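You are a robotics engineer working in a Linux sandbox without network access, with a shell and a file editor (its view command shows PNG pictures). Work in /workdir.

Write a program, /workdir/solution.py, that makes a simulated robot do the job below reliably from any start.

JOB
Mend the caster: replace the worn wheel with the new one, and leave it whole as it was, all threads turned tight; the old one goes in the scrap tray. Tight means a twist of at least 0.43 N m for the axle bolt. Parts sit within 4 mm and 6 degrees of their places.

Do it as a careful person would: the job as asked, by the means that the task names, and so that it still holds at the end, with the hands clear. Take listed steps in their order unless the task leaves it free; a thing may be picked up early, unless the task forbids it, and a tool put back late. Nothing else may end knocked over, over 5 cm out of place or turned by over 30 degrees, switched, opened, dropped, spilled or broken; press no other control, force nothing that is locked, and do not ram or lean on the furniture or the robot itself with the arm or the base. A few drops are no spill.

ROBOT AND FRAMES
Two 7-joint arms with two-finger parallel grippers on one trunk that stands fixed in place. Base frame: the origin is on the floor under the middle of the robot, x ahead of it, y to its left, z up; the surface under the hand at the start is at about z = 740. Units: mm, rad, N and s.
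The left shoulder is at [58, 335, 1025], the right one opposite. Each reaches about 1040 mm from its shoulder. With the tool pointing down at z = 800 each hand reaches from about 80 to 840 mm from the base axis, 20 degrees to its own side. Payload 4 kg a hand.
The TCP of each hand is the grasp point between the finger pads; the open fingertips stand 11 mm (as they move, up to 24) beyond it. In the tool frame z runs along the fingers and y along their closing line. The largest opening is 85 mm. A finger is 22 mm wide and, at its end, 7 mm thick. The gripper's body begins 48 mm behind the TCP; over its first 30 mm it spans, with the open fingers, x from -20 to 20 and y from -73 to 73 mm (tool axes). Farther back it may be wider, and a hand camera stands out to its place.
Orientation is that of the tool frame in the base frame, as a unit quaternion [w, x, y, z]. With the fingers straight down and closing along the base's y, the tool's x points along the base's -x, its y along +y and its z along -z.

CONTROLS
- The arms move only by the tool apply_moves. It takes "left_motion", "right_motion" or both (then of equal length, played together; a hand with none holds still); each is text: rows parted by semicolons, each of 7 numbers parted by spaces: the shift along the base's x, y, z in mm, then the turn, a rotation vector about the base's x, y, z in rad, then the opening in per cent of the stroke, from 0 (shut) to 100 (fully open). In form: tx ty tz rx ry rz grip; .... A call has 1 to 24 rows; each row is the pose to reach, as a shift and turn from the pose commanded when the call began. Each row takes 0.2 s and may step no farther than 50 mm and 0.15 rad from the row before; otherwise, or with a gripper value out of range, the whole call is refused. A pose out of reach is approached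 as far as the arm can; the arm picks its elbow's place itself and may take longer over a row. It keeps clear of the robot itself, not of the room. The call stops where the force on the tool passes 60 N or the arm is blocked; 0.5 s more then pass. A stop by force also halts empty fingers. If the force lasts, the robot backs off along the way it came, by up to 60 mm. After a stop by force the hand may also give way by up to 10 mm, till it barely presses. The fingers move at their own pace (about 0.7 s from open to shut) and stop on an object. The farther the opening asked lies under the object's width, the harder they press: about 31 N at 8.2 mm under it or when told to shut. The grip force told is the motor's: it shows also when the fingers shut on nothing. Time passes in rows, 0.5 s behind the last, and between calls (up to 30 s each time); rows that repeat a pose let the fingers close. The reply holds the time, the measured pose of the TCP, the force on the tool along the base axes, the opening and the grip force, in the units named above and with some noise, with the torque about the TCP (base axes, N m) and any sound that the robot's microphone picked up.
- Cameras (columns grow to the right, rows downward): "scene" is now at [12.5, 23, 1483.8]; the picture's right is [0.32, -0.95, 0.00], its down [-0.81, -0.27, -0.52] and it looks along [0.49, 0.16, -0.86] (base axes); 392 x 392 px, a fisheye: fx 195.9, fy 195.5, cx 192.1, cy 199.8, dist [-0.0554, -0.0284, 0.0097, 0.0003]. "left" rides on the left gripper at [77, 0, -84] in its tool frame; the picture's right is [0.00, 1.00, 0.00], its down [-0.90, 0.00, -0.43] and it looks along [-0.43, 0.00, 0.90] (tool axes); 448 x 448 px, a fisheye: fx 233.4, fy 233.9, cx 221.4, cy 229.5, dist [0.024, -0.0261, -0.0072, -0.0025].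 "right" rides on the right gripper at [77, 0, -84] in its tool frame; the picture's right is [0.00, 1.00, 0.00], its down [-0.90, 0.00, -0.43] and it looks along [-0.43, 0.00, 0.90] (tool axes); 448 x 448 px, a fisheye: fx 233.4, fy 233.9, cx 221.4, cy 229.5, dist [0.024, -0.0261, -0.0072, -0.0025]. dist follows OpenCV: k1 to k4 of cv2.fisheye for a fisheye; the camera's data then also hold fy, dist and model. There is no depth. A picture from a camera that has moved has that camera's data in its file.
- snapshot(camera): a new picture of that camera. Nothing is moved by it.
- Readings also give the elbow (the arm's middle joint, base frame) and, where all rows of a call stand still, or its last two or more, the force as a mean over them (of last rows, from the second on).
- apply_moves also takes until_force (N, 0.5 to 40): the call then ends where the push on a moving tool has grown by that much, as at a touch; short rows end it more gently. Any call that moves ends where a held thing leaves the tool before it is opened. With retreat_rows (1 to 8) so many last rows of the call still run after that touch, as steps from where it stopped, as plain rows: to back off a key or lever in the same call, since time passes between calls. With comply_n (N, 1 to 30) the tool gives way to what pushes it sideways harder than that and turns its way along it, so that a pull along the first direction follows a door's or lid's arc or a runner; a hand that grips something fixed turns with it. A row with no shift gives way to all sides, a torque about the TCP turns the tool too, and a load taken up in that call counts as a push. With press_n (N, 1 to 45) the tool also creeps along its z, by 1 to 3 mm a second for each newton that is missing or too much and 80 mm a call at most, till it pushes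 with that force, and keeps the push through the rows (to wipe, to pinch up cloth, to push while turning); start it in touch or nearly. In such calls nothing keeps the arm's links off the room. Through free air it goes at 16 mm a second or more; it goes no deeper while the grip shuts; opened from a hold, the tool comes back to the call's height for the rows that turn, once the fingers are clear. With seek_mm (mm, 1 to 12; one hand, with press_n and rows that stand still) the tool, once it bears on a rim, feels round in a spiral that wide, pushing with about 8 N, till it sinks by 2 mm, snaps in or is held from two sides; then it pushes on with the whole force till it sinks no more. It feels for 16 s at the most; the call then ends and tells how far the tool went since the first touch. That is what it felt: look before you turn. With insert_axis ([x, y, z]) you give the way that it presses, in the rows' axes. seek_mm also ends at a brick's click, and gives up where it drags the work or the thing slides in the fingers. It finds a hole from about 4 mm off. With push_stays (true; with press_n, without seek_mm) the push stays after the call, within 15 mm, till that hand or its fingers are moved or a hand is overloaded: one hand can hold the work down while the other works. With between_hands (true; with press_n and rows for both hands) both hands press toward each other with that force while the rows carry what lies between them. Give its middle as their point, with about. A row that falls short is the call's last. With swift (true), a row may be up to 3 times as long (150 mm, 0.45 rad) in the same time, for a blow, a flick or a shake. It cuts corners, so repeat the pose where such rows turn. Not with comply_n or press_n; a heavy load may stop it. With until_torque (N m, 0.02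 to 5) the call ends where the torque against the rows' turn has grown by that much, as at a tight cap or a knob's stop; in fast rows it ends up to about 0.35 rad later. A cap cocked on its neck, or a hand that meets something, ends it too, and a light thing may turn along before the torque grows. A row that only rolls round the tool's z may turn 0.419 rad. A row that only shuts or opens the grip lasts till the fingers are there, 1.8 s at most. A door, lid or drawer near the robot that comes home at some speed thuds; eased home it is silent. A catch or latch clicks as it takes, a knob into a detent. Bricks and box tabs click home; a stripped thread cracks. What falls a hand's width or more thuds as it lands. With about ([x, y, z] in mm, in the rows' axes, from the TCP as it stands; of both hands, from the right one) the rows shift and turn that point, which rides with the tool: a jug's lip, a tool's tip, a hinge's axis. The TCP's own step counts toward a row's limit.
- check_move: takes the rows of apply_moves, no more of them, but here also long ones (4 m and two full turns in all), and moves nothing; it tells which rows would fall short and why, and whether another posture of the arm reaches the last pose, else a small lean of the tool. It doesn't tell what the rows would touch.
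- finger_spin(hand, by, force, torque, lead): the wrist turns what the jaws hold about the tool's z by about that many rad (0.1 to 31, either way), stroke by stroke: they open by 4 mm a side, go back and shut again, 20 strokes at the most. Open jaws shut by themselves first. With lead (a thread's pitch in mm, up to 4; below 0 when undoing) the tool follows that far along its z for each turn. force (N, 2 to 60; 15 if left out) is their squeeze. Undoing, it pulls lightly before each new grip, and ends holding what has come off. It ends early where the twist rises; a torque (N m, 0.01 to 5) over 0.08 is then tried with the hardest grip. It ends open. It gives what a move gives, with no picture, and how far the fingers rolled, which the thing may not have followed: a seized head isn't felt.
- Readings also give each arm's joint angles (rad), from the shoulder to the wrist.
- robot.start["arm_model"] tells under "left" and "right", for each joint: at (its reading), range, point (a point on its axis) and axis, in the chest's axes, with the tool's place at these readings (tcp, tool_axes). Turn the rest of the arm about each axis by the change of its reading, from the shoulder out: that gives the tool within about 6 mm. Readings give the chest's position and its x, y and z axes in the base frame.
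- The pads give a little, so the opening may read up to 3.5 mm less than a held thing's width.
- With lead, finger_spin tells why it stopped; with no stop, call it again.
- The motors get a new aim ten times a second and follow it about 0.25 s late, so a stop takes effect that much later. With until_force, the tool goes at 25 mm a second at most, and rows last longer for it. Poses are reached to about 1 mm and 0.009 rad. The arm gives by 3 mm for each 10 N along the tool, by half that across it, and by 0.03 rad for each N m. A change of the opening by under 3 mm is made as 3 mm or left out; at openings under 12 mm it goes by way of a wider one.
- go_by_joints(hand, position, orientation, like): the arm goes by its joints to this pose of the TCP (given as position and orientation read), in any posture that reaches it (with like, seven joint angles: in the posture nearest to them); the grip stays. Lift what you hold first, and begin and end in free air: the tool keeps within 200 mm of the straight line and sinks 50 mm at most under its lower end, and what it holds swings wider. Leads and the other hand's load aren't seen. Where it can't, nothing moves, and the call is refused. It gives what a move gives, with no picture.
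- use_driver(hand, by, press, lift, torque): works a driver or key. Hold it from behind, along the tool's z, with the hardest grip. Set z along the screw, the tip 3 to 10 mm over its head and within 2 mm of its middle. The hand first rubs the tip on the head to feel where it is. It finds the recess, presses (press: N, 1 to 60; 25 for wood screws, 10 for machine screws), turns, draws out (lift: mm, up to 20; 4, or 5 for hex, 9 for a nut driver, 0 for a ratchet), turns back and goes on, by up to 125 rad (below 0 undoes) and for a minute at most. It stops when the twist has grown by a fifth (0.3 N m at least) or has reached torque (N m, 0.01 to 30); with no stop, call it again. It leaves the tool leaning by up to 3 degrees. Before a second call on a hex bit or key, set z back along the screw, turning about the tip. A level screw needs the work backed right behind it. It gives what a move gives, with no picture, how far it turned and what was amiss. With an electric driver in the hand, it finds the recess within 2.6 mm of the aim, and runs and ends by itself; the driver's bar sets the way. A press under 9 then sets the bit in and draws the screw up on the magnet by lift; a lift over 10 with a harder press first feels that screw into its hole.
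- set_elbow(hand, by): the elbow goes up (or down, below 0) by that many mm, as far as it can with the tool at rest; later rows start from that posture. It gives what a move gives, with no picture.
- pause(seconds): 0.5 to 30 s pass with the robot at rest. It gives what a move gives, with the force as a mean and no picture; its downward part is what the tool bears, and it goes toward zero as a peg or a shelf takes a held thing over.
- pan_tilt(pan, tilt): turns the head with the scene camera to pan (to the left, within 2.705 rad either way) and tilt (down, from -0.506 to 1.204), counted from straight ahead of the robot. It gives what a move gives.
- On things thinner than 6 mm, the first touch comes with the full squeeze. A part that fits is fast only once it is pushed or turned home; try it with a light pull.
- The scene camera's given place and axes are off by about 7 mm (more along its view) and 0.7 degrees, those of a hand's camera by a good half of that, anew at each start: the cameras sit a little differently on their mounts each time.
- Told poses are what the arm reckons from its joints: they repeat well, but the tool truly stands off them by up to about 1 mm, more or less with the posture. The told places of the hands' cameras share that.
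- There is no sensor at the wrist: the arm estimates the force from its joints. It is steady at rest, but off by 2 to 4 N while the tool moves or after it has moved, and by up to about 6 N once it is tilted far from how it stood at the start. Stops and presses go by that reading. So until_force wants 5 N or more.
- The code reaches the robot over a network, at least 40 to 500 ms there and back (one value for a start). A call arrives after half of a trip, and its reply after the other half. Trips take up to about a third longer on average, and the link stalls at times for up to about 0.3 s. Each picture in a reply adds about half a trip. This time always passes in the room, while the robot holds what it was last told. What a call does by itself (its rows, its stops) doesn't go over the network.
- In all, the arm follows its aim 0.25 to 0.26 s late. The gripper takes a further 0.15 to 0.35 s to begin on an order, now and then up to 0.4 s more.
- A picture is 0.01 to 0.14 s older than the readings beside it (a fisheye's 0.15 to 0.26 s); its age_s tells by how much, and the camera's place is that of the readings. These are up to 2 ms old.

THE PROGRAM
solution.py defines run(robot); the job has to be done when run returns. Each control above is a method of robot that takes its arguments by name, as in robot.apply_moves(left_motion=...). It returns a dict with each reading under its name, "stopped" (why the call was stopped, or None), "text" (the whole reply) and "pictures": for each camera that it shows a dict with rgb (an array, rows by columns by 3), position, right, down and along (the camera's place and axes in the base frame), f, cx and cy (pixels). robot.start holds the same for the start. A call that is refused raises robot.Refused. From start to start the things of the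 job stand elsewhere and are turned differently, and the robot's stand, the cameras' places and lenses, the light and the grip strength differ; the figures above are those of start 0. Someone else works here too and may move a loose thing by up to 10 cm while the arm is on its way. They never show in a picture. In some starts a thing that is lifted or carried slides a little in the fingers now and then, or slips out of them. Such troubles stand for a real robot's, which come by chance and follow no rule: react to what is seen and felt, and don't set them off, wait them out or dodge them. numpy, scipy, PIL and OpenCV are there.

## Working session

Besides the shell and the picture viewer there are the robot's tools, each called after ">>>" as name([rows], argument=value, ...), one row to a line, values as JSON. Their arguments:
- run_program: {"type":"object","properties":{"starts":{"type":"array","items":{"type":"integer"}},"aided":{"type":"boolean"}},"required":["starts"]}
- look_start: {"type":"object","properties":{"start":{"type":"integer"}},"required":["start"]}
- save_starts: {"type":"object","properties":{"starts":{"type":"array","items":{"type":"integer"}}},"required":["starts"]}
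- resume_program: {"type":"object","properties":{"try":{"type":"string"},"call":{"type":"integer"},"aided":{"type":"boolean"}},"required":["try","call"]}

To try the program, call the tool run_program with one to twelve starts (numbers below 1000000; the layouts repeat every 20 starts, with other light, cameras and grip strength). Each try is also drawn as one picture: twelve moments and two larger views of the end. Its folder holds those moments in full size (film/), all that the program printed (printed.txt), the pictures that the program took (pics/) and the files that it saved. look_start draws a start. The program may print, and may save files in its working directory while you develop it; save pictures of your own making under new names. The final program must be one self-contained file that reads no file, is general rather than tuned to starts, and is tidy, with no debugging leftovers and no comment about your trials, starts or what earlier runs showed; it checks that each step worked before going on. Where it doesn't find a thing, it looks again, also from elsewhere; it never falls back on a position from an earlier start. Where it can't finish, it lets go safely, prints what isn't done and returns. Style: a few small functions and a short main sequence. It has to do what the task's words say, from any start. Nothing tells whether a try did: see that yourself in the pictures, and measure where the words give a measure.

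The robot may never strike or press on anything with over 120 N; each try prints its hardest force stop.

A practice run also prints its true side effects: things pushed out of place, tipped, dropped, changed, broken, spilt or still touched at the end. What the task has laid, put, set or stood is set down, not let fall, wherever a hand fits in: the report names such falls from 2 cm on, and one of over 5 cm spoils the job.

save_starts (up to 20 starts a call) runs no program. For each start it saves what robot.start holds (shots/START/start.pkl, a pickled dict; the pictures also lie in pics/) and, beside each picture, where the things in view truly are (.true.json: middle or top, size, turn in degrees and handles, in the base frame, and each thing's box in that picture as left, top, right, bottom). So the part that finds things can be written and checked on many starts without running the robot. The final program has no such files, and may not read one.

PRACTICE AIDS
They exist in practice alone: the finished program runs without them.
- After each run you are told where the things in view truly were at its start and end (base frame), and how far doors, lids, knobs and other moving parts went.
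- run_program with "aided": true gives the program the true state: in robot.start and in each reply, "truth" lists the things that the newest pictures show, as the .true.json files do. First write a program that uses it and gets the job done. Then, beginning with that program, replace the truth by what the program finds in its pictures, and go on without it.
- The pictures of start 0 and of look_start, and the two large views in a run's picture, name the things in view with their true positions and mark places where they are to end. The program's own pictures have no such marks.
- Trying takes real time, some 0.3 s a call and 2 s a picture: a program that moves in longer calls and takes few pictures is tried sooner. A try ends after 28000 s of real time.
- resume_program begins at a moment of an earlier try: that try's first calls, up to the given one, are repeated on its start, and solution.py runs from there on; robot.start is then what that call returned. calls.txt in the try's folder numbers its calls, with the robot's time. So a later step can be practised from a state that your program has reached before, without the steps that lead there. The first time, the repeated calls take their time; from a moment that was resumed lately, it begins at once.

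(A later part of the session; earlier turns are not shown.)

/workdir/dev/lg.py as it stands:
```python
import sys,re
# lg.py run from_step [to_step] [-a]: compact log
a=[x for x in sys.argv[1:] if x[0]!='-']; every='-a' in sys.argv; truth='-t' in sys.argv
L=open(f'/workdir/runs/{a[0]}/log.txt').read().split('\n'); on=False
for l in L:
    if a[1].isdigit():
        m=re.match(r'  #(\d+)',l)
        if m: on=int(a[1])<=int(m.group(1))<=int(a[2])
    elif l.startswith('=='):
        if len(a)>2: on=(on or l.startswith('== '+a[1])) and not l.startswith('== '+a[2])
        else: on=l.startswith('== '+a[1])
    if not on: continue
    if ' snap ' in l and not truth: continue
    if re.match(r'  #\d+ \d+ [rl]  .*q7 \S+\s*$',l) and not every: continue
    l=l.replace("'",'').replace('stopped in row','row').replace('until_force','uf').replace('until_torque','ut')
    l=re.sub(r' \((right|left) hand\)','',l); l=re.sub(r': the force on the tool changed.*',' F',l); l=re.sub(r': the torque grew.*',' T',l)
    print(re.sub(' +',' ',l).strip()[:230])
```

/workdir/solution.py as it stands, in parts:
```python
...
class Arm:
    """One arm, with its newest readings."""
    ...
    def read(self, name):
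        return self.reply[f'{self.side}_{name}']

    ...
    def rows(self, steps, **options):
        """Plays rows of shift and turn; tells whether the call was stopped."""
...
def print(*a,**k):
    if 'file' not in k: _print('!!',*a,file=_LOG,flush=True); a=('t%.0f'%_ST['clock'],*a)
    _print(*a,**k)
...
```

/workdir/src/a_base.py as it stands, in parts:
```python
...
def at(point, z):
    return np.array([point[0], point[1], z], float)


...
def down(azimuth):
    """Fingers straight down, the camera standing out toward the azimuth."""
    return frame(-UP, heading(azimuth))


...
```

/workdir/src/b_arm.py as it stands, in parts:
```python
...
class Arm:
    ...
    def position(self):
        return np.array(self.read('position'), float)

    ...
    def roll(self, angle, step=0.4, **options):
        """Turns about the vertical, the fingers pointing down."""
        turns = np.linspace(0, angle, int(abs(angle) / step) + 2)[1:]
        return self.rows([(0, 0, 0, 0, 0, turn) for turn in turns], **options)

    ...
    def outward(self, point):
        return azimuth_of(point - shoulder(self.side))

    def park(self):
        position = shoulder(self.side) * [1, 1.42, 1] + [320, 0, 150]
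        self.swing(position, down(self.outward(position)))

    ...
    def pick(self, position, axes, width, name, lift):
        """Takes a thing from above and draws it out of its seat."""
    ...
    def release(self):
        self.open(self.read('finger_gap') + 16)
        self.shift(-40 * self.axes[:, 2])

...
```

```bash
cd /workdir && cat runs/035_start5/printed.txt | head -20; python dev/lg.py 035_start5 take_cover_off return_key -t | cut -c1-200 | head -120
```

```text
t595 fit_new_wheel: the fingers met something before the new wheel
t631 fit_new_wheel: the fingers met something before the new wheel
t668 fit_new_wheel: the fingers met something before the new wheel
t705 fit_new_wheel: the fingers met something before the new wheel
t705 ine 821, in attempt
    return step()
  File "solution.py", line 780, in fit_new_wheel
    self.carry.take('new wheel')
    ~~~~~~~~~~~~~~~^^^^^^^^^^^^^
  File "solution.py", line 456, in take
    expect(not self.arm.touch(*grip, 8), f'the fingers met something before the {name}')
    ~~~~~~^^^^^^^^^^^^^^^^^^^^^^^^^^^^^^^^^^^^^^^^^^^^^^^^^^^^^^^^^^^^^^^^^^^^^^^^^^^^^^
  File "solution.py", line 38, in expect
    raise Miss(message)
<run_path>.Miss: the fingers met something before the new wheel

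t705 end
== take_cover_off 43
#23 snap er holder [615 -107 799] y-89 t0; new wheel [512 -294 809] y-99 t0; ead guard [560 -108 834] y-89 t0; olt cover [560 -108 863] y-89 t0; orn wheel [560 -108 826] y-89 t0; hex key [637 -452 804
see caster [559.6 -106.5 854.0] y181 g0.4 m0.90 s1.00
#26 snap er holder [615 -107 799] y-89 t0; new wheel [512 -294 809] y-99 t0; ead guard [560 -108 834] y-89 t0; olt cover [560 -108 863] y-89 t0; orn wheel [560 -108 826] y-89 t0
see hex key [627.3 -439.1 860.0] y90 g0.5 m0.41 s0.38
#29 snap er holder [615 -107 799] y-89 t0; new wheel [512 -294 809] y-99 t0; ead guard [560 -108 834] y-89 t0; olt cover [560 -108 863] y-89 t0; orn wheel [560 -108 826] y-89 t0; hex key [637 -452 804
see hex key [636.3 -450.4 860.0] y86 g1.1 m0.79 s0.84
#32 snap er holder [615 -107 799] y-89 t0; new wheel [512 -294 809] y-99 t0; ead guard [560 -108 834] y-89 t0; olt cover [560 -108 863] y-89 t0; orn wheel [560 -108 826] y-89 t0; hex key [637 -452 804
see hex key [637.2 -450.5 860.0] y86 g-0.3 m0.96 s0.82
#35 snap er holder [615 -107 799] y-89 t0; new wheel [512 -294 809] y-99 t0; ead guard [560 -108 834] y-89 t0; olt cover [560 -108 863] y-89 t0; orn wheel [560 -108 826] y-89 t0; hex key [637 -452 804
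see bolt cover [559.2 -106.4 872.0] y0 g-0.2 m1.00 s1.00
#38 75 r [559.4 -106.4 880.3] F[-1 1 -0] tz0.46 gap43.3 q7 -0.22 {uf: 8}
#40 79 r [559.5 -106.8 880.3] F[0 -1 -1] tz0.20 gap24.8 q7 -0.22 {uf: 10} row 3 F
#42 84 r [660.4 -279.5 800.5] F[-1 0 0] tz0.26 gap25.2 q7 -0.17 heard=pop
#43 86 r [660.3 -280.0 772.8] F[-2 1 -0] tz0.34 gap25.2 q7 -0.17 {uf: 5} row 10 F
== undo_bolt 89
#48 snap er holder [570 -123 799] y-82 t0; new wheel [512 -294 809] y-99 t0; ead guard [516 -131 834] y-86 t0; axle bolt [515 -131 827] y-82 t0; olt cover [655 -278 749] y-113 t0; orn wheel [517 -131 
see hex key [637.4 -450.8 860.0] y86 g-0.2 m0.96 s0.84
#51 103 r [637.0 -450.7 842.9] F[-1 0 -2] tz0.30 gap36.3 q7 -1.36 {uf: 8}
#53 108 r [636.9 -450.9 888.0] F[-0 3 -2] tz0.01 gap17.8 q7 -1.36 {uf: 10}
#57 snap er holder [570 -123 799] y-82 t0; new wheel [512 -294 809] y-99 t0; ead guard [516 -131 834] y-86 t0; axle bolt [515 -131 827] y-82 t0; olt cover [655 -278 749] y-113 t0; orn wheel [517 -131 
see caster [514.7 -128.9 854.0] y188 g0.3 m0.73 s0.96
#60 snap er holder [570 -123 799] y-82 t0; new wheel [512 -294 809] y-99 t0; ead guard [516 -131 834] y-86 t0; axle bolt [515 -131 827] y-82 t0; olt cover [655 -278 749] y-113 t0; orn wheel [517 -131 
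see caster [514.5 -129.2 854.0] y187 g0.8 m0.85 s0.99
#62 124 r [532.3 -126.8 949.4] F[-2 2 -0] tz0.28 gap17.8 q7 -0.17 {uf: 5} row 7 F
#66 131 r [514.6 -130.2 956.8] F[-2 0 -1] tz0.33 gap17.8 q7 -2.00 {uf: 5} row 4 F
#67 137 r [514.7 -129.1 952.7] F[-1 1 2] tz0.10 gap17.8 q7 0.47 {press_n: 4}
#70 142 r [514.8 -129.7 963.0] F[-2 2 -3] tz0.07 gap17.8 q7 1.96 {uf: 7}
#73 150 r [514.1 -129.7 957.1] F[1 1 0] tz0.27 gap17.8 q7 -1.87 {uf: 5} row 4 F
#74 156 r [515.1 -129.5 953.2] F[-1 -2 4] tz0.24 gap17.8 q7 0.59 {press_n: 4}
#77 161 r [514.1 -129.0 962.9] F[-1 1 -2] tz-0.01 gap17.8 q7 2.08 {uf: 7}
#80 170 r [515.0 -129.8 958.2] F[-1 0 -0] tz0.25 gap17.8 q7 -1.84 {uf: 5} row 4 F
#81 175 r [514.8 -128.9 958.6] F[-3 1 3] tz-0.05 gap17.8 q7 0.63 {press_n: 4}
#83 178 r [514.4 -128.7 968.6] F[0 1 -3] tz-0.09 gap17.8 q7 0.57 {uf: 7}
#87 snap er holder [570 -123 799] y-82 t0; new wheel [512 -294 809] y-99 t0; ead guard [516 -131 834] y-86 t0; axle bolt [515 -131 828] y1 t0; olt cover [655 -278 749] y-113 t0; orn wheel [517 -131 82
see caster [514.0 -129.5 854.0] y187 g0.6 m0.90 s1.00
#89 189 r [531.6 -128.0 948.9] F[-2 2 0] tz0.25 gap17.8 q7 0.40 {uf: 5} row 8 F
#93 196 r [514.0 -130.2 956.6] F[-1 2 -0] tz0.08 gap17.8 q7 -1.85 {uf: 5} row 4 F
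#94 202 r [514.9 -129.4 954.2] F[-2 -2 6] tz0.15 gap17.8 q7 0.61 {press_n: 4}
#97 207 r [513.9 -129.9 963.7] F[-0 2 -2] tz0.01 gap17.8 q7 2.10 {uf: 7}
#101 217 r [513.2 -129.6 959.1] F[-2 1 2] tz0.26 gap17.8 q7 -1.88 {uf: 5} row 4 F
#102 222 r [514.2 -128.9 959.5] F[0 1 1] tz0.22 gap17.8 q7 0.58 {press_n: 4}
#104 225 r [514.1 -129.8 968.8] F[0 1 -3] tz0.02 gap17.8 q7 0.53 {uf: 7}
#108 snap er holder [570 -123 799] y-82 t0; new wheel [512 -294 809] y-99 t0; ead guard [516 -131 834] y-86 t0; axle bolt [515 -131 829] y-60 t0; olt cover [655 -278 749] y-113 t0; orn wheel [517 -131
see caster [514.1 -129.4 854.0] y187 g0.7 m0.88 s0.97
#110 234 r [532.2 -127.0 948.6] F[-2 1 -1] tz0.40 gap17.8 q7 0.36 {uf: 5} row 7 F
#114 242 r [514.1 -130.4 954.3] F[-0 0 1] tz0.03 gap17.8 q7 -1.85 {uf: 5} row 4 F
#117 250 r [514.4 -130.0 966.1] F[0 2 -1] tz0.06 gap17.8 q7 1.99 {uf: 7}
#120 258 r [513.7 -129.4 960.1] F[-0 2 -0] tz0.30 gap17.8 q7 -1.95 {uf: 5} row 4 F
#121 264 r [514.2 -129.5 955.9] F[0 -1 2] tz0.18 gap17.8 q7 0.52 {press_n: 4}
#124 269 r [513.8 -128.9 965.8] F[0 2 -2] tz-0.09 gap17.8 q7 2.01 {uf: 7}
#128 278 r [513.8 -128.7 961.1] F[-1 -0 -1] tz0.23 gap17.8 q7 -1.86 {uf: 5} row 4 F
#129 284 r [514.8 -129.5 956.5] F[-0 0 4] tz0.09 gap17.8 q7 0.61 {press_n: 4}
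#132 289 r [513.6 -128.9 966.4] F[-1 2 -2] tz-0.10 gap17.8 q7 2.11 {uf: 7}
#136 298 r [514.3 -130.0 957.0] F[-1 2 2] tz0.29 gap17.8 q7 -1.89 {uf: 5}
#139 306 r [514.6 -129.2 968.1] F[-2 2 -2] tz-0.04 gap17.8 q7 1.96 {uf: 7}
#142 315 r [514.8 -128.8 961.6] F[-2 2 0] tz0.32 gap17.8 q7 -1.93 {uf: 5} row 4 F
#143 321 r [514.7 -128.8 961.9] F[-1 1 2] tz0.11 gap17.8 q7 0.54 {press_n: 4}
#145 323 r [513.9 -129.1 971.5] F[-1 1 -2] tz0.02 gap17.8 q7 0.48 {uf: 7}
#149 snap er holder [570 -123 799] y-82 t0; new wheel [512 -294 809] y-99 t0; ead guard [516 -131 834] y-85 t0; axle bolt [515 -131 832] y-51 t0; olt cover [655 -278 749] y-113 t0; orn wheel [517 -131
see caster [514.1 -129.3 854.0] y187 g0.6 m0.89 s0.99
#151 334 r [531.5 -127.3 948.9] F[-0 2 0] tz0.24 gap17.8 q7 0.33 {uf: 5} row 8 F
#156 342 r [514.8 -129.8 960.3] F[-1 2 0] tz0.32 gap17.8 q7 -1.86 {uf: 5} row 4 F
#157 348 r [515.3 -127.4 956.8] F[-0 3 3] tz-0.83 gap32.9 q7 0.58 {press_n: 4}
#160 353 r [513.3 -129.1 958.4] F[-0 -1 1] tz0.16 gap17.8 q7 2.09 {uf: 7} row 4 F
#162 356 r [514.1 -129.1 968.0] F[-1 2 -2] tz0.07 gap17.8 q7 2.06 {uf: 7}
#164 363 r [513.7 -129.2 962.1] F[-2 3 0] tz0.20 gap17.8 q7 -1.91 {uf: 5} row 4 F
#165 368 r [513.9 -129.3 962.4] F[-0 1 3] tz0.12 gap17.8 q7 0.55 {press_n: 4}
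#167 371 r [514.0 -129.4 972.4] F[-1 1 -1] tz-0.06 gap17.8 q7 0.50 {uf: 7}
#171 snap er holder [506 -186 799] y174 t0; new wheel [581 -335 809] y-131 t0; ead guard [512 -132 834] y169 t0; axle bolt [512 -131 832] y-66 t0; olt cover [655 -278 749] y-113 t0; orn wheel [512 -13
see caster [511.0 -129.7 854.0] y84 g0.3 m0.97 s0.99
#173 382 r [509.0 -147.7 949.5] F[-1 1 0] tz0.41 gap17.8 q7 0.36 {uf: 5} row 8 F
#178 390 r [510.0 -128.9 962.1] F[-1 2 0] tz0.03 gap17.8 q7 -1.85 {uf: 5} row 4 F
#179 396 r [510.8 -130.6 957.4] F[-2 -1 5] tz0.26 gap17.8 q7 0.61 {press_n: 4}
#182 401 r [510.3 -128.3 966.5] F[-0 2 -2] tz0.09 gap17.8 q7 2.11 {uf: 7}
```

```bash
cd /workdir && for r in runs/03[3-5]*; do echo $r $(grep -B2 -m1 'heard=.*pop' $r/log.txt | grep -v snap | cut -c1-90 | sed 's/tz.*gap/gap/; s/q7.*//' | tr '\n' '|'); done; python dev/lg.py 035_start5 39 43 -a;  python dev/lg.py 035_start5 152 162 -a
```

```text
runs/033_start2
runs/034_start0 #40 63 r [437.8 82.1 880.3] F[0 -0 1] gap42.9 | #41 64 r [436.6 83.1 880.3] F[-2 2 2] gap25.0 | #42 65 r [436.3 81.8 881.4] F[-3 0 3] gap25.0 |
runs/034_start1 #29 52 r [360.6 12.6 879.5] F[1 -2 2] gap43.2 | #30 54 r [360.5 12.8 879.9] F[1 -1 2] gap24.7 | #31 55 r [362.7 13.4 886.8] F[-0 -1 12] gap24.7 |
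runs/034_start11 #31 52 r [565.2 96.0 880.2] F[-0 -1 -2] gap24.8 | #32 53 r [564.6 95.3 880.2] F[-2 -1 -2] gap24.8 | #33 55 r [565.9 96.4 896.1] F[-1 -1 -1] gap24.8 |
runs/034_start18 #38 60 r [604.1 -73.2 879.9] F[-0 1 -0] gap43.7 | #39 62 r [603.7 -72.8 879.7] F[-1 2 -0] gap24.5 | #40 63 r [603.7 -73.7 881.1] F[-0 1 1] gap24.5 |
runs/034_start20 #30 51 r [435.0 82.1 879.6] F[-0 0 0] gap43.0 | #31 52 r [435.6 82.8 880.1] F[-2 1 1] gap24.8 | #32 54 r [435.8 83.5 895.6] F[-2 -1 -1] gap24.8 |
runs/034_start4 #30 56 r [421.1 44.5 879.4] F[-2 0 -1] gap43.2 | #31 58 r [421.2 44.5 880.1] F[-2 1 -0] gap24.8 | #32 59 r [422.4 46.1 887.6] F[-3 0 9] gap24.8 |
runs/035_start1 #31 54 r [361.6 12.1 880.2] F[1 -1 3] gap43.2 | #32 56 r [360.8 12.6 879.9] F[-2 0 3] gap24.7 | #33 57 r [362.1 12.3 887.8] F[-1 -4 15] gap24.7 |
runs/035_start15 #39 67 r [485.1 -74.5 880.3] F[0 2 0] gap24.8 | #40 68 r [485.1 -74.4 880.3] F[-0 2 0] gap24.8 | #41 70 r [485.6 -74.4 895.8] F[-1 2 -1] gap24.8 |
runs/035_start18 #39 62 r [603.7 -73.0 879.4] F[-0 -0 2] gap43.7 | #40 63 r [603.5 -73.3 880.8] F[-1 0 1] gap24.5 | #41 64 r [603.5 -73.0 881.7] F[-2 -0 3] gap24.5 |
runs/035_start3 #40 68 r [558.0 29.5 879.1] F[0 0 0] gap42.8 | #41 70 r [557.6 30.2 879.5] F[-1 1 0] gap24.8 | #42 71 r [558.3 29.4 895.2] F[0 0 -1] gap24.8 |
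runs/035_start4 #31 57 r [421.9 44.1 879.4] F[-1 -1 -0] gap43.2 | #32 59 r [421.1 44.8 879.8] F[-2 1 0] gap24.8 | #33 61 r [422.7 43.4 894.4] F[-1 -1 -1] gap24.8 |
runs/035_start5 #40 79 r [559.5 -106.8 880.3] F[0 -1 -1] gap24.8 | #41 81 r [559.3 -106.1 885.0] F[3 2 -19] gap24.8 | #42 84 r [660.4 -279.5 800.5] F[-1 0 0] gap25.2 |
runs/035_start6 #40 68 r [477.6 -5.2 880.7] F[3 -1 0] gap24.8 | #41 69 r [476.9 -5.4 880.6] F[-0 -3 0] gap24.8 | #42 71 r [477.8 -3.9 896.1] F[0 0 1] gap24.8 |
runs/035_start7 #29 51 r [546.5 36.9 879.3] F[-1 0 0] gap43.2 | #30 52 r [546.8 36.8 880.2] F[-2 0 0] gap24.8 | #31 53 r [548.5 38.4 888.0] F[0 0 6] gap24.8 |
runs/035_start8 #30 53 r [455.4 1.6 880.5] F[3 -1 1] gap24.9 | #31 54 r [455.5 1.6 880.5] F[3 -0 1] gap24.9 | #32 56 r [455.9 1.9 895.8] F[1 0 -0] gap24.9 |
runs/035_start9 #39 62 r [468.4 -0.6 879.6] F[-0 -0 -1] gap24.8 | #40 64 r [468.1 -1.0 879.6] F[-1 -1 -1] gap24.8 | #41 65 r [468.6 -0.4 895.0] F[0 -0 -2] gap24.8 |
#39 77 r [559.5 -106.9 880.4] F[0 0 1] tz0.38 gap24.8 q7 -0.22
#40 79 r [559.5 -106.8 880.3] F[0 -1 -1] tz0.20 gap24.8 q7 -0.22 {uf: 10} row 3 F
#41 81 r [559.3 -106.1 885.0] F[3 2 -19] tz-0.04 gap24.8 q7 -0.21
#42 84 r [660.4 -279.5 800.5] F[-1 0 0] tz0.26 gap25.2 q7 -0.17 heard=pop
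#43 86 r [660.3 -280.0 772.8] F[-2 1 -0] tz0.34 gap25.2 q7 -0.17 {uf: 5} row 10 F
#152 335 r [514.1 -129.1 969.8] F[-2 2 -1] tz0.04 gap17.8 q7 0.30
#153 338 r [514.0 -128.3 969.6] F[-2 1 -2] tz0.07 gap17.8 q7 -1.87
#154 339 r [514.0 -130.2 967.0] F[-0 0 -0] tz0.29 gap17.8 q7 -1.87
#155 340 r [514.5 -129.5 967.8] F[-2 1 -1] tz0.18 gap17.8 q7 -1.87
#156 342 r [514.8 -129.8 960.3] F[-1 2 0] tz0.32 gap17.8 q7 -1.86 {uf: 5} row 4 F
#157 348 r [515.3 -127.4 956.8] F[-0 3 3] tz-0.83 gap32.9 q7 0.58 {press_n: 4}
#158 350 r [513.2 -129.7 957.2] F[-6 -2 4] tz-1.68 gap33.3 q7 2.09
#159 351 r [513.7 -129.4 957.1] F[-4 0 6] tz-0.88 gap32.9 q7 2.07
#160 353 r [513.3 -129.1 958.4] F[-0 -1 1] tz0.16 gap17.8 q7 2.09 {uf: 7} row 4 F
#161 354 r [513.3 -129.6 958.4] F[-2 1 2] tz0.27 gap17.8 q7 2.05
#162 356 r [514.1 -129.1 968.0] F[-1 2 -2] tz0.07 gap17.8 q7 2.06 {uf: 7}grep: runs/033_start2/log.txt: No such file or directory
```

```bash
cd /workdir && for r in runs/03[3-5]*; do echo $r $(awk '/^== undo_bolt/{on=1} /^== return_key/{on=0} on' $r/log.txt | grep -o 'tz-\?[0-9.]* gap[0-9.]*' | sed 's/tz//; s/gap//' | awk '$2<35&&($1<-0.4||$2>19.5){printf "%s/%s ",$1,$2}'); done; grep -v '^ *$' runs/035_start5/calls.txt | sed -n '150,160p' | cut -c1-160
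```

```text
runs/033_start2
runs/034_start0 0.05/33.5 -0.04/33.5 0.00/33.5
runs/034_start1
runs/034_start11
runs/034_start18
runs/034_start20
runs/034_start4
runs/035_start1
runs/035_start15
runs/035_start18
runs/035_start3
runs/035_start4
runs/035_start5 -0.83/32.9 -1.68/33.3 -0.88/32.9
runs/035_start6
runs/035_start7
runs/035_start8
runs/035_start9
150 331.0 s apply_moves
151 333.6 s apply_moves
152 335.0 s apply_moves
153 338.2 s apply_moves
154 339.3 s apply_moves
155 340.4 s apply_moves
156 342.1 s apply_moves
157 347.8 s apply_moves
158 350.4 s apply_moves
159 351.4 s apply_moves
160 353.1 s apply_movesawk: fatal: cannot open file `runs/033_start2/log.txt' for reading: No such file or directory
```

```bash
cd /workdir && cat > ex.sh <<'E'
cd /workdir; cat src/*.py dev/exlib.py $1 > solution.py; python -m pyflakes solution.py | grep -v redefinition; true
E
cat > dev/exlib.py <<'E'

def _f(v,n=1): return '['+' '.join('%.*f'%(n,x) for x in v)+']'
def st(a,tag=''):
    print(tag,'%.0f'%a.reply['clock'],_f(a.position),'F',_f(a.read('contact_force'),0),'T',_f(a.read('ft_torque'),2),'gap%.1f'%a.read('finger_gap'),(a.reply['stopped'] or '')[:30],a.reply.get('heard',''))
def tr(robot,*names,cam='scene'):
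    x=robot.snapshot(camera=cam)
    print('   ',' | '.join('%s %s y%.0f t%.0f'%(t['name'],_f(t['centre']),t['yaw'],t['tilt']) for t in x.get('truth',[]) if 'centre' in t and any(n in t['name'] for n in names)))
E
cat > dev/x1.py <<'E'
def run(robot):
    h=Arm(robot,'right'); h.opening=0
    st(h); tr(robot,'bolt','holder','key',cam='right')
    for i in range(14):
        h.rows([(0,0,0,0,0,0.1),(0,0,0,0,0,0.2)],press_n=4); st(h)
        if i%3==0: tr(robot,'axle','holder','key',cam='right')
        if h.read('ft_torque')[2]<-0.6: break
    tr(robot,'axle','holder','key',cam='right')
E
sh ex.sh dev/x1.py
```

```text
python3.13: No module named pyflakes
```

>>> resume_program(try="035_start5", call=156, aided=true)

```text
start 5: the program ran to its end; ended at 364 s after 21 calls; force stops 0; side effects: caster key is still touched; picture: runs/036_start5/film.png
truly, at the start (base frame, mm): caster holder middle [615.0, -107.0, 799.0], turned -89.0 degrees; new wheel middle [512.0, -294.0, 809.0], turned -99.0 degrees; thread guard middle [560.0, -108.0, 834.0], turned -89.0 degrees; bolt cover middle [560.0, -108.0, 863.0], turned -89.0 degrees; worn wheel middle [560.0, -108.0, 826.0], turned -89.0 degrees; scrap tray top [560.0, 180.0, 744.0], turned -90.0 degrees; wheel stand middle [512.0, -294.0, 770.0], turned -99.0 degrees; scrap tray middle [560.0, 180.0, 760.0], turned -90.0 degrees; hex key middle [637.0, -452.0, 804.0], turned -93.0 degrees; tool block middle [658.0, -443.0, 765.0], turned -93.0 degrees
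truly, at the end (base frame, mm): caster holder middle [570.0, -123.0, 799.0], turned -82.0 degrees; new wheel middle [512.0, -294.0, 809.0], turned -99.0 degrees; thread guard middle [516.0, -131.0, 834.0], turned -85.0 degrees; axle bolt middle [515.0, -131.0, 832.0], turned 94.0 degrees; bolt cover middle [655.0, -278.0, 749.0], turned -113.0 degrees; worn wheel middle [517.0, -131.0, 826.0], turned -82.0 degrees; scrap tray top [560.0, 180.0, 744.0], turned -90.0 degrees; hex key middle [515.0, -130.0, 918.0], turned 34.0 degrees; wheel stand middle [512.0, -294.0, 770.0], turned -99.0 degrees; leaflet middle [857.0, -163.0, 873.0], turned -92.0 degrees; scrap tray middle [560.0, 180.0, 760.0], turned -90.0 degrees; tool block middle [658.0, -443.0, 765.0], turned -93.0 degrees
 342 [514.6 -129.7 960.2] F [-1 2 0] T [-0.34 -0.02 0.32] gap17.8 stopped in row 4 (right hand): 
    caster holder [570.0 -123.0 799.0] y-82 t0 | axle bolt [516.0 -131.0 832.0] y-57 t0 | bolt cover [655.0 -278.0 749.0] y-113 t0 | hex key [515.0 -130.0 921.0] y-126 t0
 344 [514.4 -130.1 958.7] F [-0 1 -0] T [-0.42 0.08 0.17] gap17.8  
    caster holder [570.0 -123.0 799.0] y-82 t0 | axle bolt [515.0 -130.0 832.0] y-55 t0 | hex key [515.0 -130.0 919.0] y-115 t0
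 346 [514.8 -129.7 956.7] F [-2 -0 3] T [-0.20 -0.09 0.11] gap17.8  
 347 [514.7 -130.2 957.0] F [-2 -0 3] T [-0.38 0.06 0.14] gap17.8  
 348 [514.6 -129.7 957.0] F [-1 -0 3] T [-0.45 -0.01 0.10] gap17.8  
    caster holder [570.0 -123.0 799.0] y-82 t0 | axle bolt [515.0 -131.0 832.0] y-20 t0 | hex key [515.0 -130.0 918.0] y-80 t0
 350 [514.8 -130.0 957.0] F [-2 -1 3] T [-0.41 0.04 0.24] gap17.8  
 351 [514.5 -129.5 956.9] F [-1 1 6] T [-0.31 0.02 0.10] gap17.8  
 353 [514.6 -129.6 956.9] F [0 0 3] T [-0.29 -0.09 0.15] gap17.8  
    caster holder [570.0 -123.0 799.0] y-82 t0 | axle bolt [515.0 -131.0 832.0] y14 t0 | hex key [515.0 -130.0 918.0] y-46 t0
 354 [514.5 -129.4 957.0] F [-2 -0 2] T [-0.20 -0.06 0.18] gap17.8  
 356 [514.6 -129.3 957.0] F [-2 1 4] T [-0.54 -0.06 0.19] gap17.8  
 357 [514.5 -129.4 957.0] F [-2 0 4] T [-0.23 -0.31 0.05] gap17.8  
    caster holder [570.0 -123.0 799.0] y-82 t0 | axle bolt [515.0 -131.0 832.0] y48 t0 | hex key [515.0 -130.0 918.0] y-12 t0
 359 [514.5 -129.2 957.0] F [-0 -1 1] T [-0.03 0.13 0.14] gap17.8  
 360 [514.5 -129.8 957.0] F [-2 -0 2] T [-0.32 0.02 0.14] gap17.8  
 362 [514.6 -129.8 957.1] F [-1 -1 5] T [-0.13 0.20 0.10] gap17.8  
    caster holder [570.0 -123.0 799.0] y-82 t0 | axle bolt [516.0 -131.0 832.0] y82 t0 | hex key [515.0 -130.0 918.0] y23 t0
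 363 [514.5 -129.5 957.1] F [-1 3 2] T [-0.72 -0.17 0.09] gap17.8  
    caster holder [570.0 -123.0 799.0] y-82 t0 | axle bolt [515.0 -131.0 832.0] y94 t0 | hex key [515.0 -130.0 918.0] y34 t0
```

```bash
cd /workdir && sed -i 's/; python -m pyflakes.*//' ex.sh && cat > dev/x1.py <<'E'
def run(robot):
    h=Arm(robot,'right'); h.opening=0
    st(h); tr(robot,'axle','holder','key',cam='right')
    for i in range(3):
        h.roll(0.1); st(h); tr(robot,'axle','holder','key',cam='right')
    h.roll(-0.6); st(h); tr(robot,'axle','holder','key',cam='right')
    h.roll(-0.4); st(h); tr(robot,'axle','holder','key',cam='right')
    for i in range(4):
        h.roll(0.3); st(h); tr(robot,'axle','holder','key',cam='right')
        if h.read('ft_torque')[2]<-0.6: break
E
sh ex.sh dev/x1.py
```

```text
(no output)
```

>>> resume_program(try="035_start5", call=157, aided=true)

```text
start 5: the program ran to its end; ended at 364 s after 19 calls; force stops 0; side effects: caster key is still touched; picture: runs/037_start5/film.png
truly, at the start (base frame, mm): caster holder middle [615.0, -107.0, 799.0], turned -89.0 degrees; new wheel middle [512.0, -294.0, 809.0], turned -99.0 degrees; thread guard middle [560.0, -108.0, 834.0], turned -89.0 degrees; bolt cover middle [560.0, -108.0, 863.0], turned -89.0 degrees; worn wheel middle [560.0, -108.0, 826.0], turned -89.0 degrees; scrap tray top [560.0, 180.0, 744.0], turned -90.0 degrees; wheel stand middle [512.0, -294.0, 770.0], turned -99.0 degrees; scrap tray middle [560.0, 180.0, 760.0], turned -90.0 degrees; hex key middle [637.0, -452.0, 804.0], turned -93.0 degrees; tool block middle [658.0, -443.0, 765.0], turned -93.0 degrees
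truly, at the end (base frame, mm): caster holder middle [470.0, -89.0, 799.0], turned 52.0 degrees; new wheel middle [512.0, -294.0, 809.0], turned -99.0 degrees; thread guard middle [512.0, -123.0, 834.0], turned 47.0 degrees; axle bolt middle [513.0, -123.0, 832.0], turned 128.0 degrees; bolt cover middle [655.0, -278.0, 749.0], turned -113.0 degrees; worn wheel middle [511.0, -122.0, 826.0], turned 50.0 degrees; scrap tray top [560.0, 180.0, 744.0], turned -90.0 degrees; hex key middle [514.0, -124.0, 918.0], turned 68.0 degrees; wheel stand middle [512.0, -294.0, 770.0], turned -99.0 degrees; leaflet middle [857.0, -163.0, 873.0], turned -92.0 degrees; scrap tray middle [560.0, 180.0, 760.0], turned -90.0 degrees; tool block middle [658.0, -443.0, 765.0], turned -93.0 degrees
 348 [515.5 -127.3 956.6] F [-0 3 3] T [-0.07 -0.22 -0.83] gap32.9  
    caster holder [483.0 -84.0 799.0] y37 t0 | axle bolt [516.0 -128.0 832.0] y59 t0 | hex key [516.0 -128.0 919.0] y7 t0
 349 [515.1 -126.4 956.7] F [0 6 2] T [-0.12 -0.16 -1.47] gap32.9  
    caster holder [480.0 -85.0 799.0] y41 t0 | axle bolt [516.0 -126.0 832.0] y62 t0 | hex key [516.0 -127.0 919.0] y11 t0
 351 [514.7 -125.1 956.3] F [1 8 2] T [-0.22 -0.02 -1.54] gap33.3  
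    caster holder [475.0 -86.0 799.0] y46 t0 | axle bolt [515.0 -124.0 832.0] y68 t0 | hex key [515.0 -125.0 919.0] y16 t1
 353 [513.0 -124.1 956.4] F [-1 9 4] T [-0.07 -0.05 -1.45] gap33.3  
    caster holder [470.0 -89.0 799.0] y52 t0 | axle bolt [513.0 -123.0 832.0] y74 t0 | hex key [513.0 -124.0 919.0] y22 t1
 355 [512.1 -125.9 956.5] F [-4 3 4] T [-0.04 0.27 -0.12] gap18.1  
    caster holder [470.0 -89.0 799.0] y52 t0 | axle bolt [513.0 -123.0 832.0] y74 t0 | hex key [514.0 -124.0 919.0] y20 t2
 357 [512.0 -125.4 954.8] F [-5 4 2] T [0.16 -0.09 0.22] gap17.8  
    caster holder [470.0 -89.0 799.0] y52 t0 | axle bolt [513.0 -123.0 832.0] y59 t0 | hex key [514.0 -125.0 918.0] y-1 t2
 358 [512.6 -125.6 955.0] F [-3 3 3] T [0.19 -0.06 0.18] gap17.8  
    caster holder [470.0 -89.0 799.0] y52 t0 | axle bolt [513.0 -123.0 832.0] y76 t0 | hex key [515.0 -125.0 918.0] y16 t2
 360 [512.9 -126.5 955.0] F [-3 2 2] T [0.09 0.15 0.32] gap17.8  
    caster holder [470.0 -89.0 799.0] y52 t0 | axle bolt [513.0 -123.0 832.0] y93 t0 | hex key [515.0 -125.0 918.0] y33 t2
 362 [513.4 -126.1 955.1] F [0 3 2] T [0.05 0.18 0.11] gap17.8  
    caster holder [470.0 -89.0 799.0] y52 t0 | axle bolt [513.0 -123.0 832.0] y110 t0 | hex key [515.0 -124.0 918.0] y50 t2
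 363 [513.8 -125.7 955.2] F [-1 6 1] T [-0.12 -0.06 0.07] gap17.8  
    caster holder [470.0 -89.0 799.0] y52 t0 | axle bolt [513.0 -123.0 832.0] y128 t0 | hex key [514.0 -124.0 918.0] y68 t1
```

```bash
cd /workdir && cat > dev/x1.py <<'E'
def run(robot):
    h=Arm(robot,'right'); h.opening=0
    st(h); tr(robot,'holder','cover',cam='right')
    for i in range(9):
        h.rows([(0,0,3,0,0,0)]*3); st(h); tr(robot,'holder','cover',cam='right')
        if h.reply.get('heard'): break
E
sh ex.sh dev/x1.py
```

```text
(no output)
```

>>> resume_program(try="035_start5", call=39, aided=true)

```text
start 5: the program ran to its end; ended at 86 s after 9 calls; force stops 0; side effects: caster cover is still touched; picture: runs/038_start5/film.png
truly, at the start (base frame, mm): caster holder middle [615.0, -107.0, 799.0], turned -89.0 degrees; new wheel middle [512.0, -294.0, 809.0], turned -99.0 degrees; thread guard middle [560.0, -108.0, 834.0], turned -89.0 degrees; bolt cover middle [560.0, -108.0, 863.0], turned -89.0 degrees; worn wheel middle [560.0, -108.0, 826.0], turned -89.0 degrees; scrap tray top [560.0, 180.0, 744.0], turned -90.0 degrees; wheel stand middle [512.0, -294.0, 770.0], turned -99.0 degrees; scrap tray middle [560.0, 180.0, 760.0], turned -90.0 degrees; hex key middle [637.0, -452.0, 804.0], turned -93.0 degrees; tool block middle [658.0, -443.0, 765.0], turned -93.0 degrees
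truly, at the end (base frame, mm): caster holder middle [615.0, -107.0, 799.0], turned -89.0 degrees; new wheel middle [512.0, -294.0, 809.0], turned -99.0 degrees; thread guard middle [560.0, -108.0, 834.0], turned -89.0 degrees; bolt cover middle [560.0, -107.0, 875.0], turned -89.0 degrees; worn wheel middle [560.0, -108.0, 826.0], turned -89.0 degrees; scrap tray top [560.0, 180.0, 744.0], turned -90.0 degrees; wheel stand middle [512.0, -294.0, 770.0], turned -99.0 degrees; leaflet middle [857.0, -163.0, 873.0], turned -92.0 degrees; scrap tray middle [560.0, 180.0, 760.0], turned -90.0 degrees; hex key middle [637.0, -452.0, 804.0], turned -93.0 degrees; tool block middle [658.0, -443.0, 765.0], turned -93.0 degrees
 77 [559.5 -107.2 880.5] F [0 0 1] T [-0.30 0.04 0.38] gap24.8  
    caster holder [615.0 -107.0 799.0] y-89 t0 | bolt cover [560.0 -108.0 863.0] y-89 t0
 79 [559.5 -107.1 880.5] F [1 -0 -4] T [-0.28 -0.01 0.37] gap24.8  
    caster holder [615.0 -107.0 799.0] y-89 t0 | bolt cover [560.0 -108.0 863.0] y-89 t0
 81 [559.5 -107.1 880.5] F [2 1 -9] T [-0.28 -0.05 0.37] gap24.8  
    caster holder [615.0 -107.0 799.0] y-89 t0 | bolt cover [560.0 -108.0 863.0] y-89 t0
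 83 [559.5 -107.1 880.5] F [4 1 -14] T [-0.25 -0.07 0.37] gap24.8  
    caster holder [615.0 -107.0 799.0] y-89 t0 | bolt cover [560.0 -108.0 863.0] y-89 t0
 85 [559.6 -106.0 892.6] F [-1 1 -1] T [-0.19 0.08 0.19] gap24.8  pop
    caster holder [615.0 -107.0 799.0] y-89 t0 | bolt cover [560.0 -107.0 875.0] y-89 t0
```

```bash
cd /workdir && cat > dev/x1.py <<'E'
def run(robot):
    h=Arm(robot,'right'); h.opening=0
    h.release()
    for az in (0.12,1.69):
        h.pick(np.array([514.5,-129.5,872.]),down(az),13,'bolt',0)
        f0=h.read('contact_force')[2]
        for i in range(8):
            h.rows([(0,0,3,0,0,0)]*3); print(i,'%.1f %.0f'%(h.position[2],h.read('contact_force')[2]-f0),end=' | ')
            if i in(5,7): tr(robot,'holder',cam='right')
        h.rows([(0,0,-6*i,0,0,0) for i in range(1,5)]); h.release()
E
sh ex.sh dev/x1.py
```

```text
(no output)
```

>>> resume_program(try="035_start5", call=43, aided=true)

```text
start 5: the program crashed; ended at 96 s after 5 calls; force stops 0; side effects: none; picture: runs/039_start5/film.png
truly, at the start (base frame, mm): caster holder middle [615.0, -107.0, 799.0], turned -89.0 degrees; new wheel middle [512.0, -294.0, 809.0], turned -99.0 degrees; thread guard middle [560.0, -108.0, 834.0], turned -89.0 degrees; bolt cover middle [560.0, -108.0, 863.0], turned -89.0 degrees; worn wheel middle [560.0, -108.0, 826.0], turned -89.0 degrees; scrap tray top [560.0, 180.0, 744.0], turned -90.0 degrees; wheel stand middle [512.0, -294.0, 770.0], turned -99.0 degrees; scrap tray middle [560.0, 180.0, 760.0], turned -90.0 degrees; hex key middle [637.0, -452.0, 804.0], turned -93.0 degrees; tool block middle [658.0, -443.0, 765.0], turned -93.0 degrees
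truly, at the end (base frame, mm): caster holder middle [570.0, -123.0, 799.0], turned -82.0 degrees; new wheel middle [512.0, -294.0, 809.0], turned -99.0 degrees; thread guard middle [516.0, -131.0, 834.0], turned -86.0 degrees; axle bolt middle [515.0, -131.0, 827.0], turned -82.0 degrees; bolt cover middle [655.0, -278.0, 749.0], turned -113.0 degrees; worn wheel middle [517.0, -131.0, 826.0], turned -82.0 degrees; scrap tray top [560.0, 180.0, 744.0], turned -90.0 degrees; wheel stand middle [512.0, -294.0, 770.0], turned -99.0 degrees; leaflet middle [857.0, -163.0, 873.0], turned -92.0 degrees; scrap tray middle [560.0, 180.0, 760.0], turned -90.0 degrees; hex key middle [637.0, -452.0, 804.0], turned -93.0 degrees; tool block middle [658.0, -443.0, 765.0], turned -93.0 degrees
Traceback (most recent call last):
  File "solution.py", line 851, in run
    h.pick(np.array([514.5,-129.5,872.]),down(az),13,'bolt',0)
    ~~~~~~^^^^^^^^^^^^^^^^^^^^^^^^^^^^^^^^^^^^^^^^^^^^^^^^^^^^
  File "solution.py", line 238, in pick
    expect(not self.touch(position, axes, 8), f'the fingers met something above the {name}')
    ~~~~~~^^^^^^^^^^^^^^^^^^^^^^^^^^^^^^^^^^^^^^^^^^^^^^^^^^^^^^^^^^^^^^^^^^^^^^^^^^^^^^^^^^
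  File "solution.py", line 38, in expect
    raise Miss(message)
<run_path>.Miss: the fingers met something above the bolt
```

```bash
cd /workdir && sed -i 's/872\./878.5/' dev/x1.py && sh ex.sh dev/x1.py
```

```text
(no output)
```

>>> resume_program(try="035_start5", call=43, aided=true)

```text
start 5: the program ran to its end; ended at 146 s after 38 calls; force stops 0; side effects: none; picture: runs/040_start5/film.png
truly, at the start (base frame, mm): caster holder middle [615.0, -107.0, 799.0], turned -89.0 degrees; new wheel middle [512.0, -294.0, 809.0], turned -99.0 degrees; thread guard middle [560.0, -108.0, 834.0], turned -89.0 degrees; bolt cover middle [560.0, -108.0, 863.0], turned -89.0 degrees; worn wheel middle [560.0, -108.0, 826.0], turned -89.0 degrees; scrap tray top [560.0, 180.0, 744.0], turned -90.0 degrees; wheel stand middle [512.0, -294.0, 770.0], turned -99.0 degrees; scrap tray middle [560.0, 180.0, 760.0], turned -90.0 degrees; hex key middle [637.0, -452.0, 804.0], turned -93.0 degrees; tool block middle [658.0, -443.0, 765.0], turned -93.0 degrees
truly, at the end (base frame, mm): caster holder middle [557.0, -122.0, 799.0], turned -83.0 degrees; new wheel middle [512.0, -294.0, 809.0], turned -99.0 degrees; thread guard middle [503.0, -129.0, 834.0], turned -87.0 degrees; axle bolt middle [502.0, -129.0, 827.0], turned -83.0 degrees; bolt cover middle [655.0, -278.0, 749.0], turned -113.0 degrees; worn wheel middle [504.0, -129.0, 826.0], turned -83.0 degrees; scrap tray top [560.0, 180.0, 744.0], turned -90.0 degrees; wheel stand middle [512.0, -294.0, 770.0], turned -99.0 degrees; hex key middle [637.0, -452.0, 804.0], turned -93.0 degrees; leaflet middle [857.0, -163.0, 873.0], turned -92.0 degrees; scrap tray middle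 [560.0, 180.0, 760.0], turned -90.0 degrees; tool block middle [658.0, -443.0, 765.0], turned -93.0 degrees
0 878.0 -6 | 1 878.0 -11 | 2 877.8 -14 | 3 881.1 -17 | 4 883.7 -18 | 5 886.4 -17 |     caster holder [565.0 -124.0 804.0] y-82 t3
6 889.8 -15 | 7 892.6 -17 |     caster holder [564.0 -124.0 806.0] y-82 t5
0 879.3 -7 | 1 879.2 -10 | 2 879.8 -14 | 3 882.8 -17 | 4 885.6 -18 | 5 888.4 -18 |     caster holder [560.0 -124.0 804.0] y-82 t3
6 890.8 -16 | 7 893.6 -18 |     caster holder [558.0 -124.0 807.0] y-82 t5
```

```bash
cd /workdir && cat > dev/x1.py <<'E'
def run(robot):
    h=Arm(robot,'right'); l=Arm(robot,'left'); l.park()
    T={t['name']:t for t in robot.start['truth'] if 'centre' in t}
    if 'bolt cover' not in T: return
    c=at(T['bolt cover']['centre'],880)
    h.pick(c,down(h.outward(c)),25,'cover',0)
    z0=h.position[2]; out=[]
    for i in range(12):
        h.rows([(0,0,1.5,0,0,0)]*2)
        out.append('%.0f'%h.read('contact_force')[2])
        if h.reply.get('heard'): out.append('POP at %.1f'%(1.5*i+1.5)); break
        if h.position[2]>z0+2: out.append('(up %.0f)'%(h.position[2]-z0))
    print(' '.join(out[-4:]))
E
sh ex.sh dev/x1.py
```

```text
(no output)
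```

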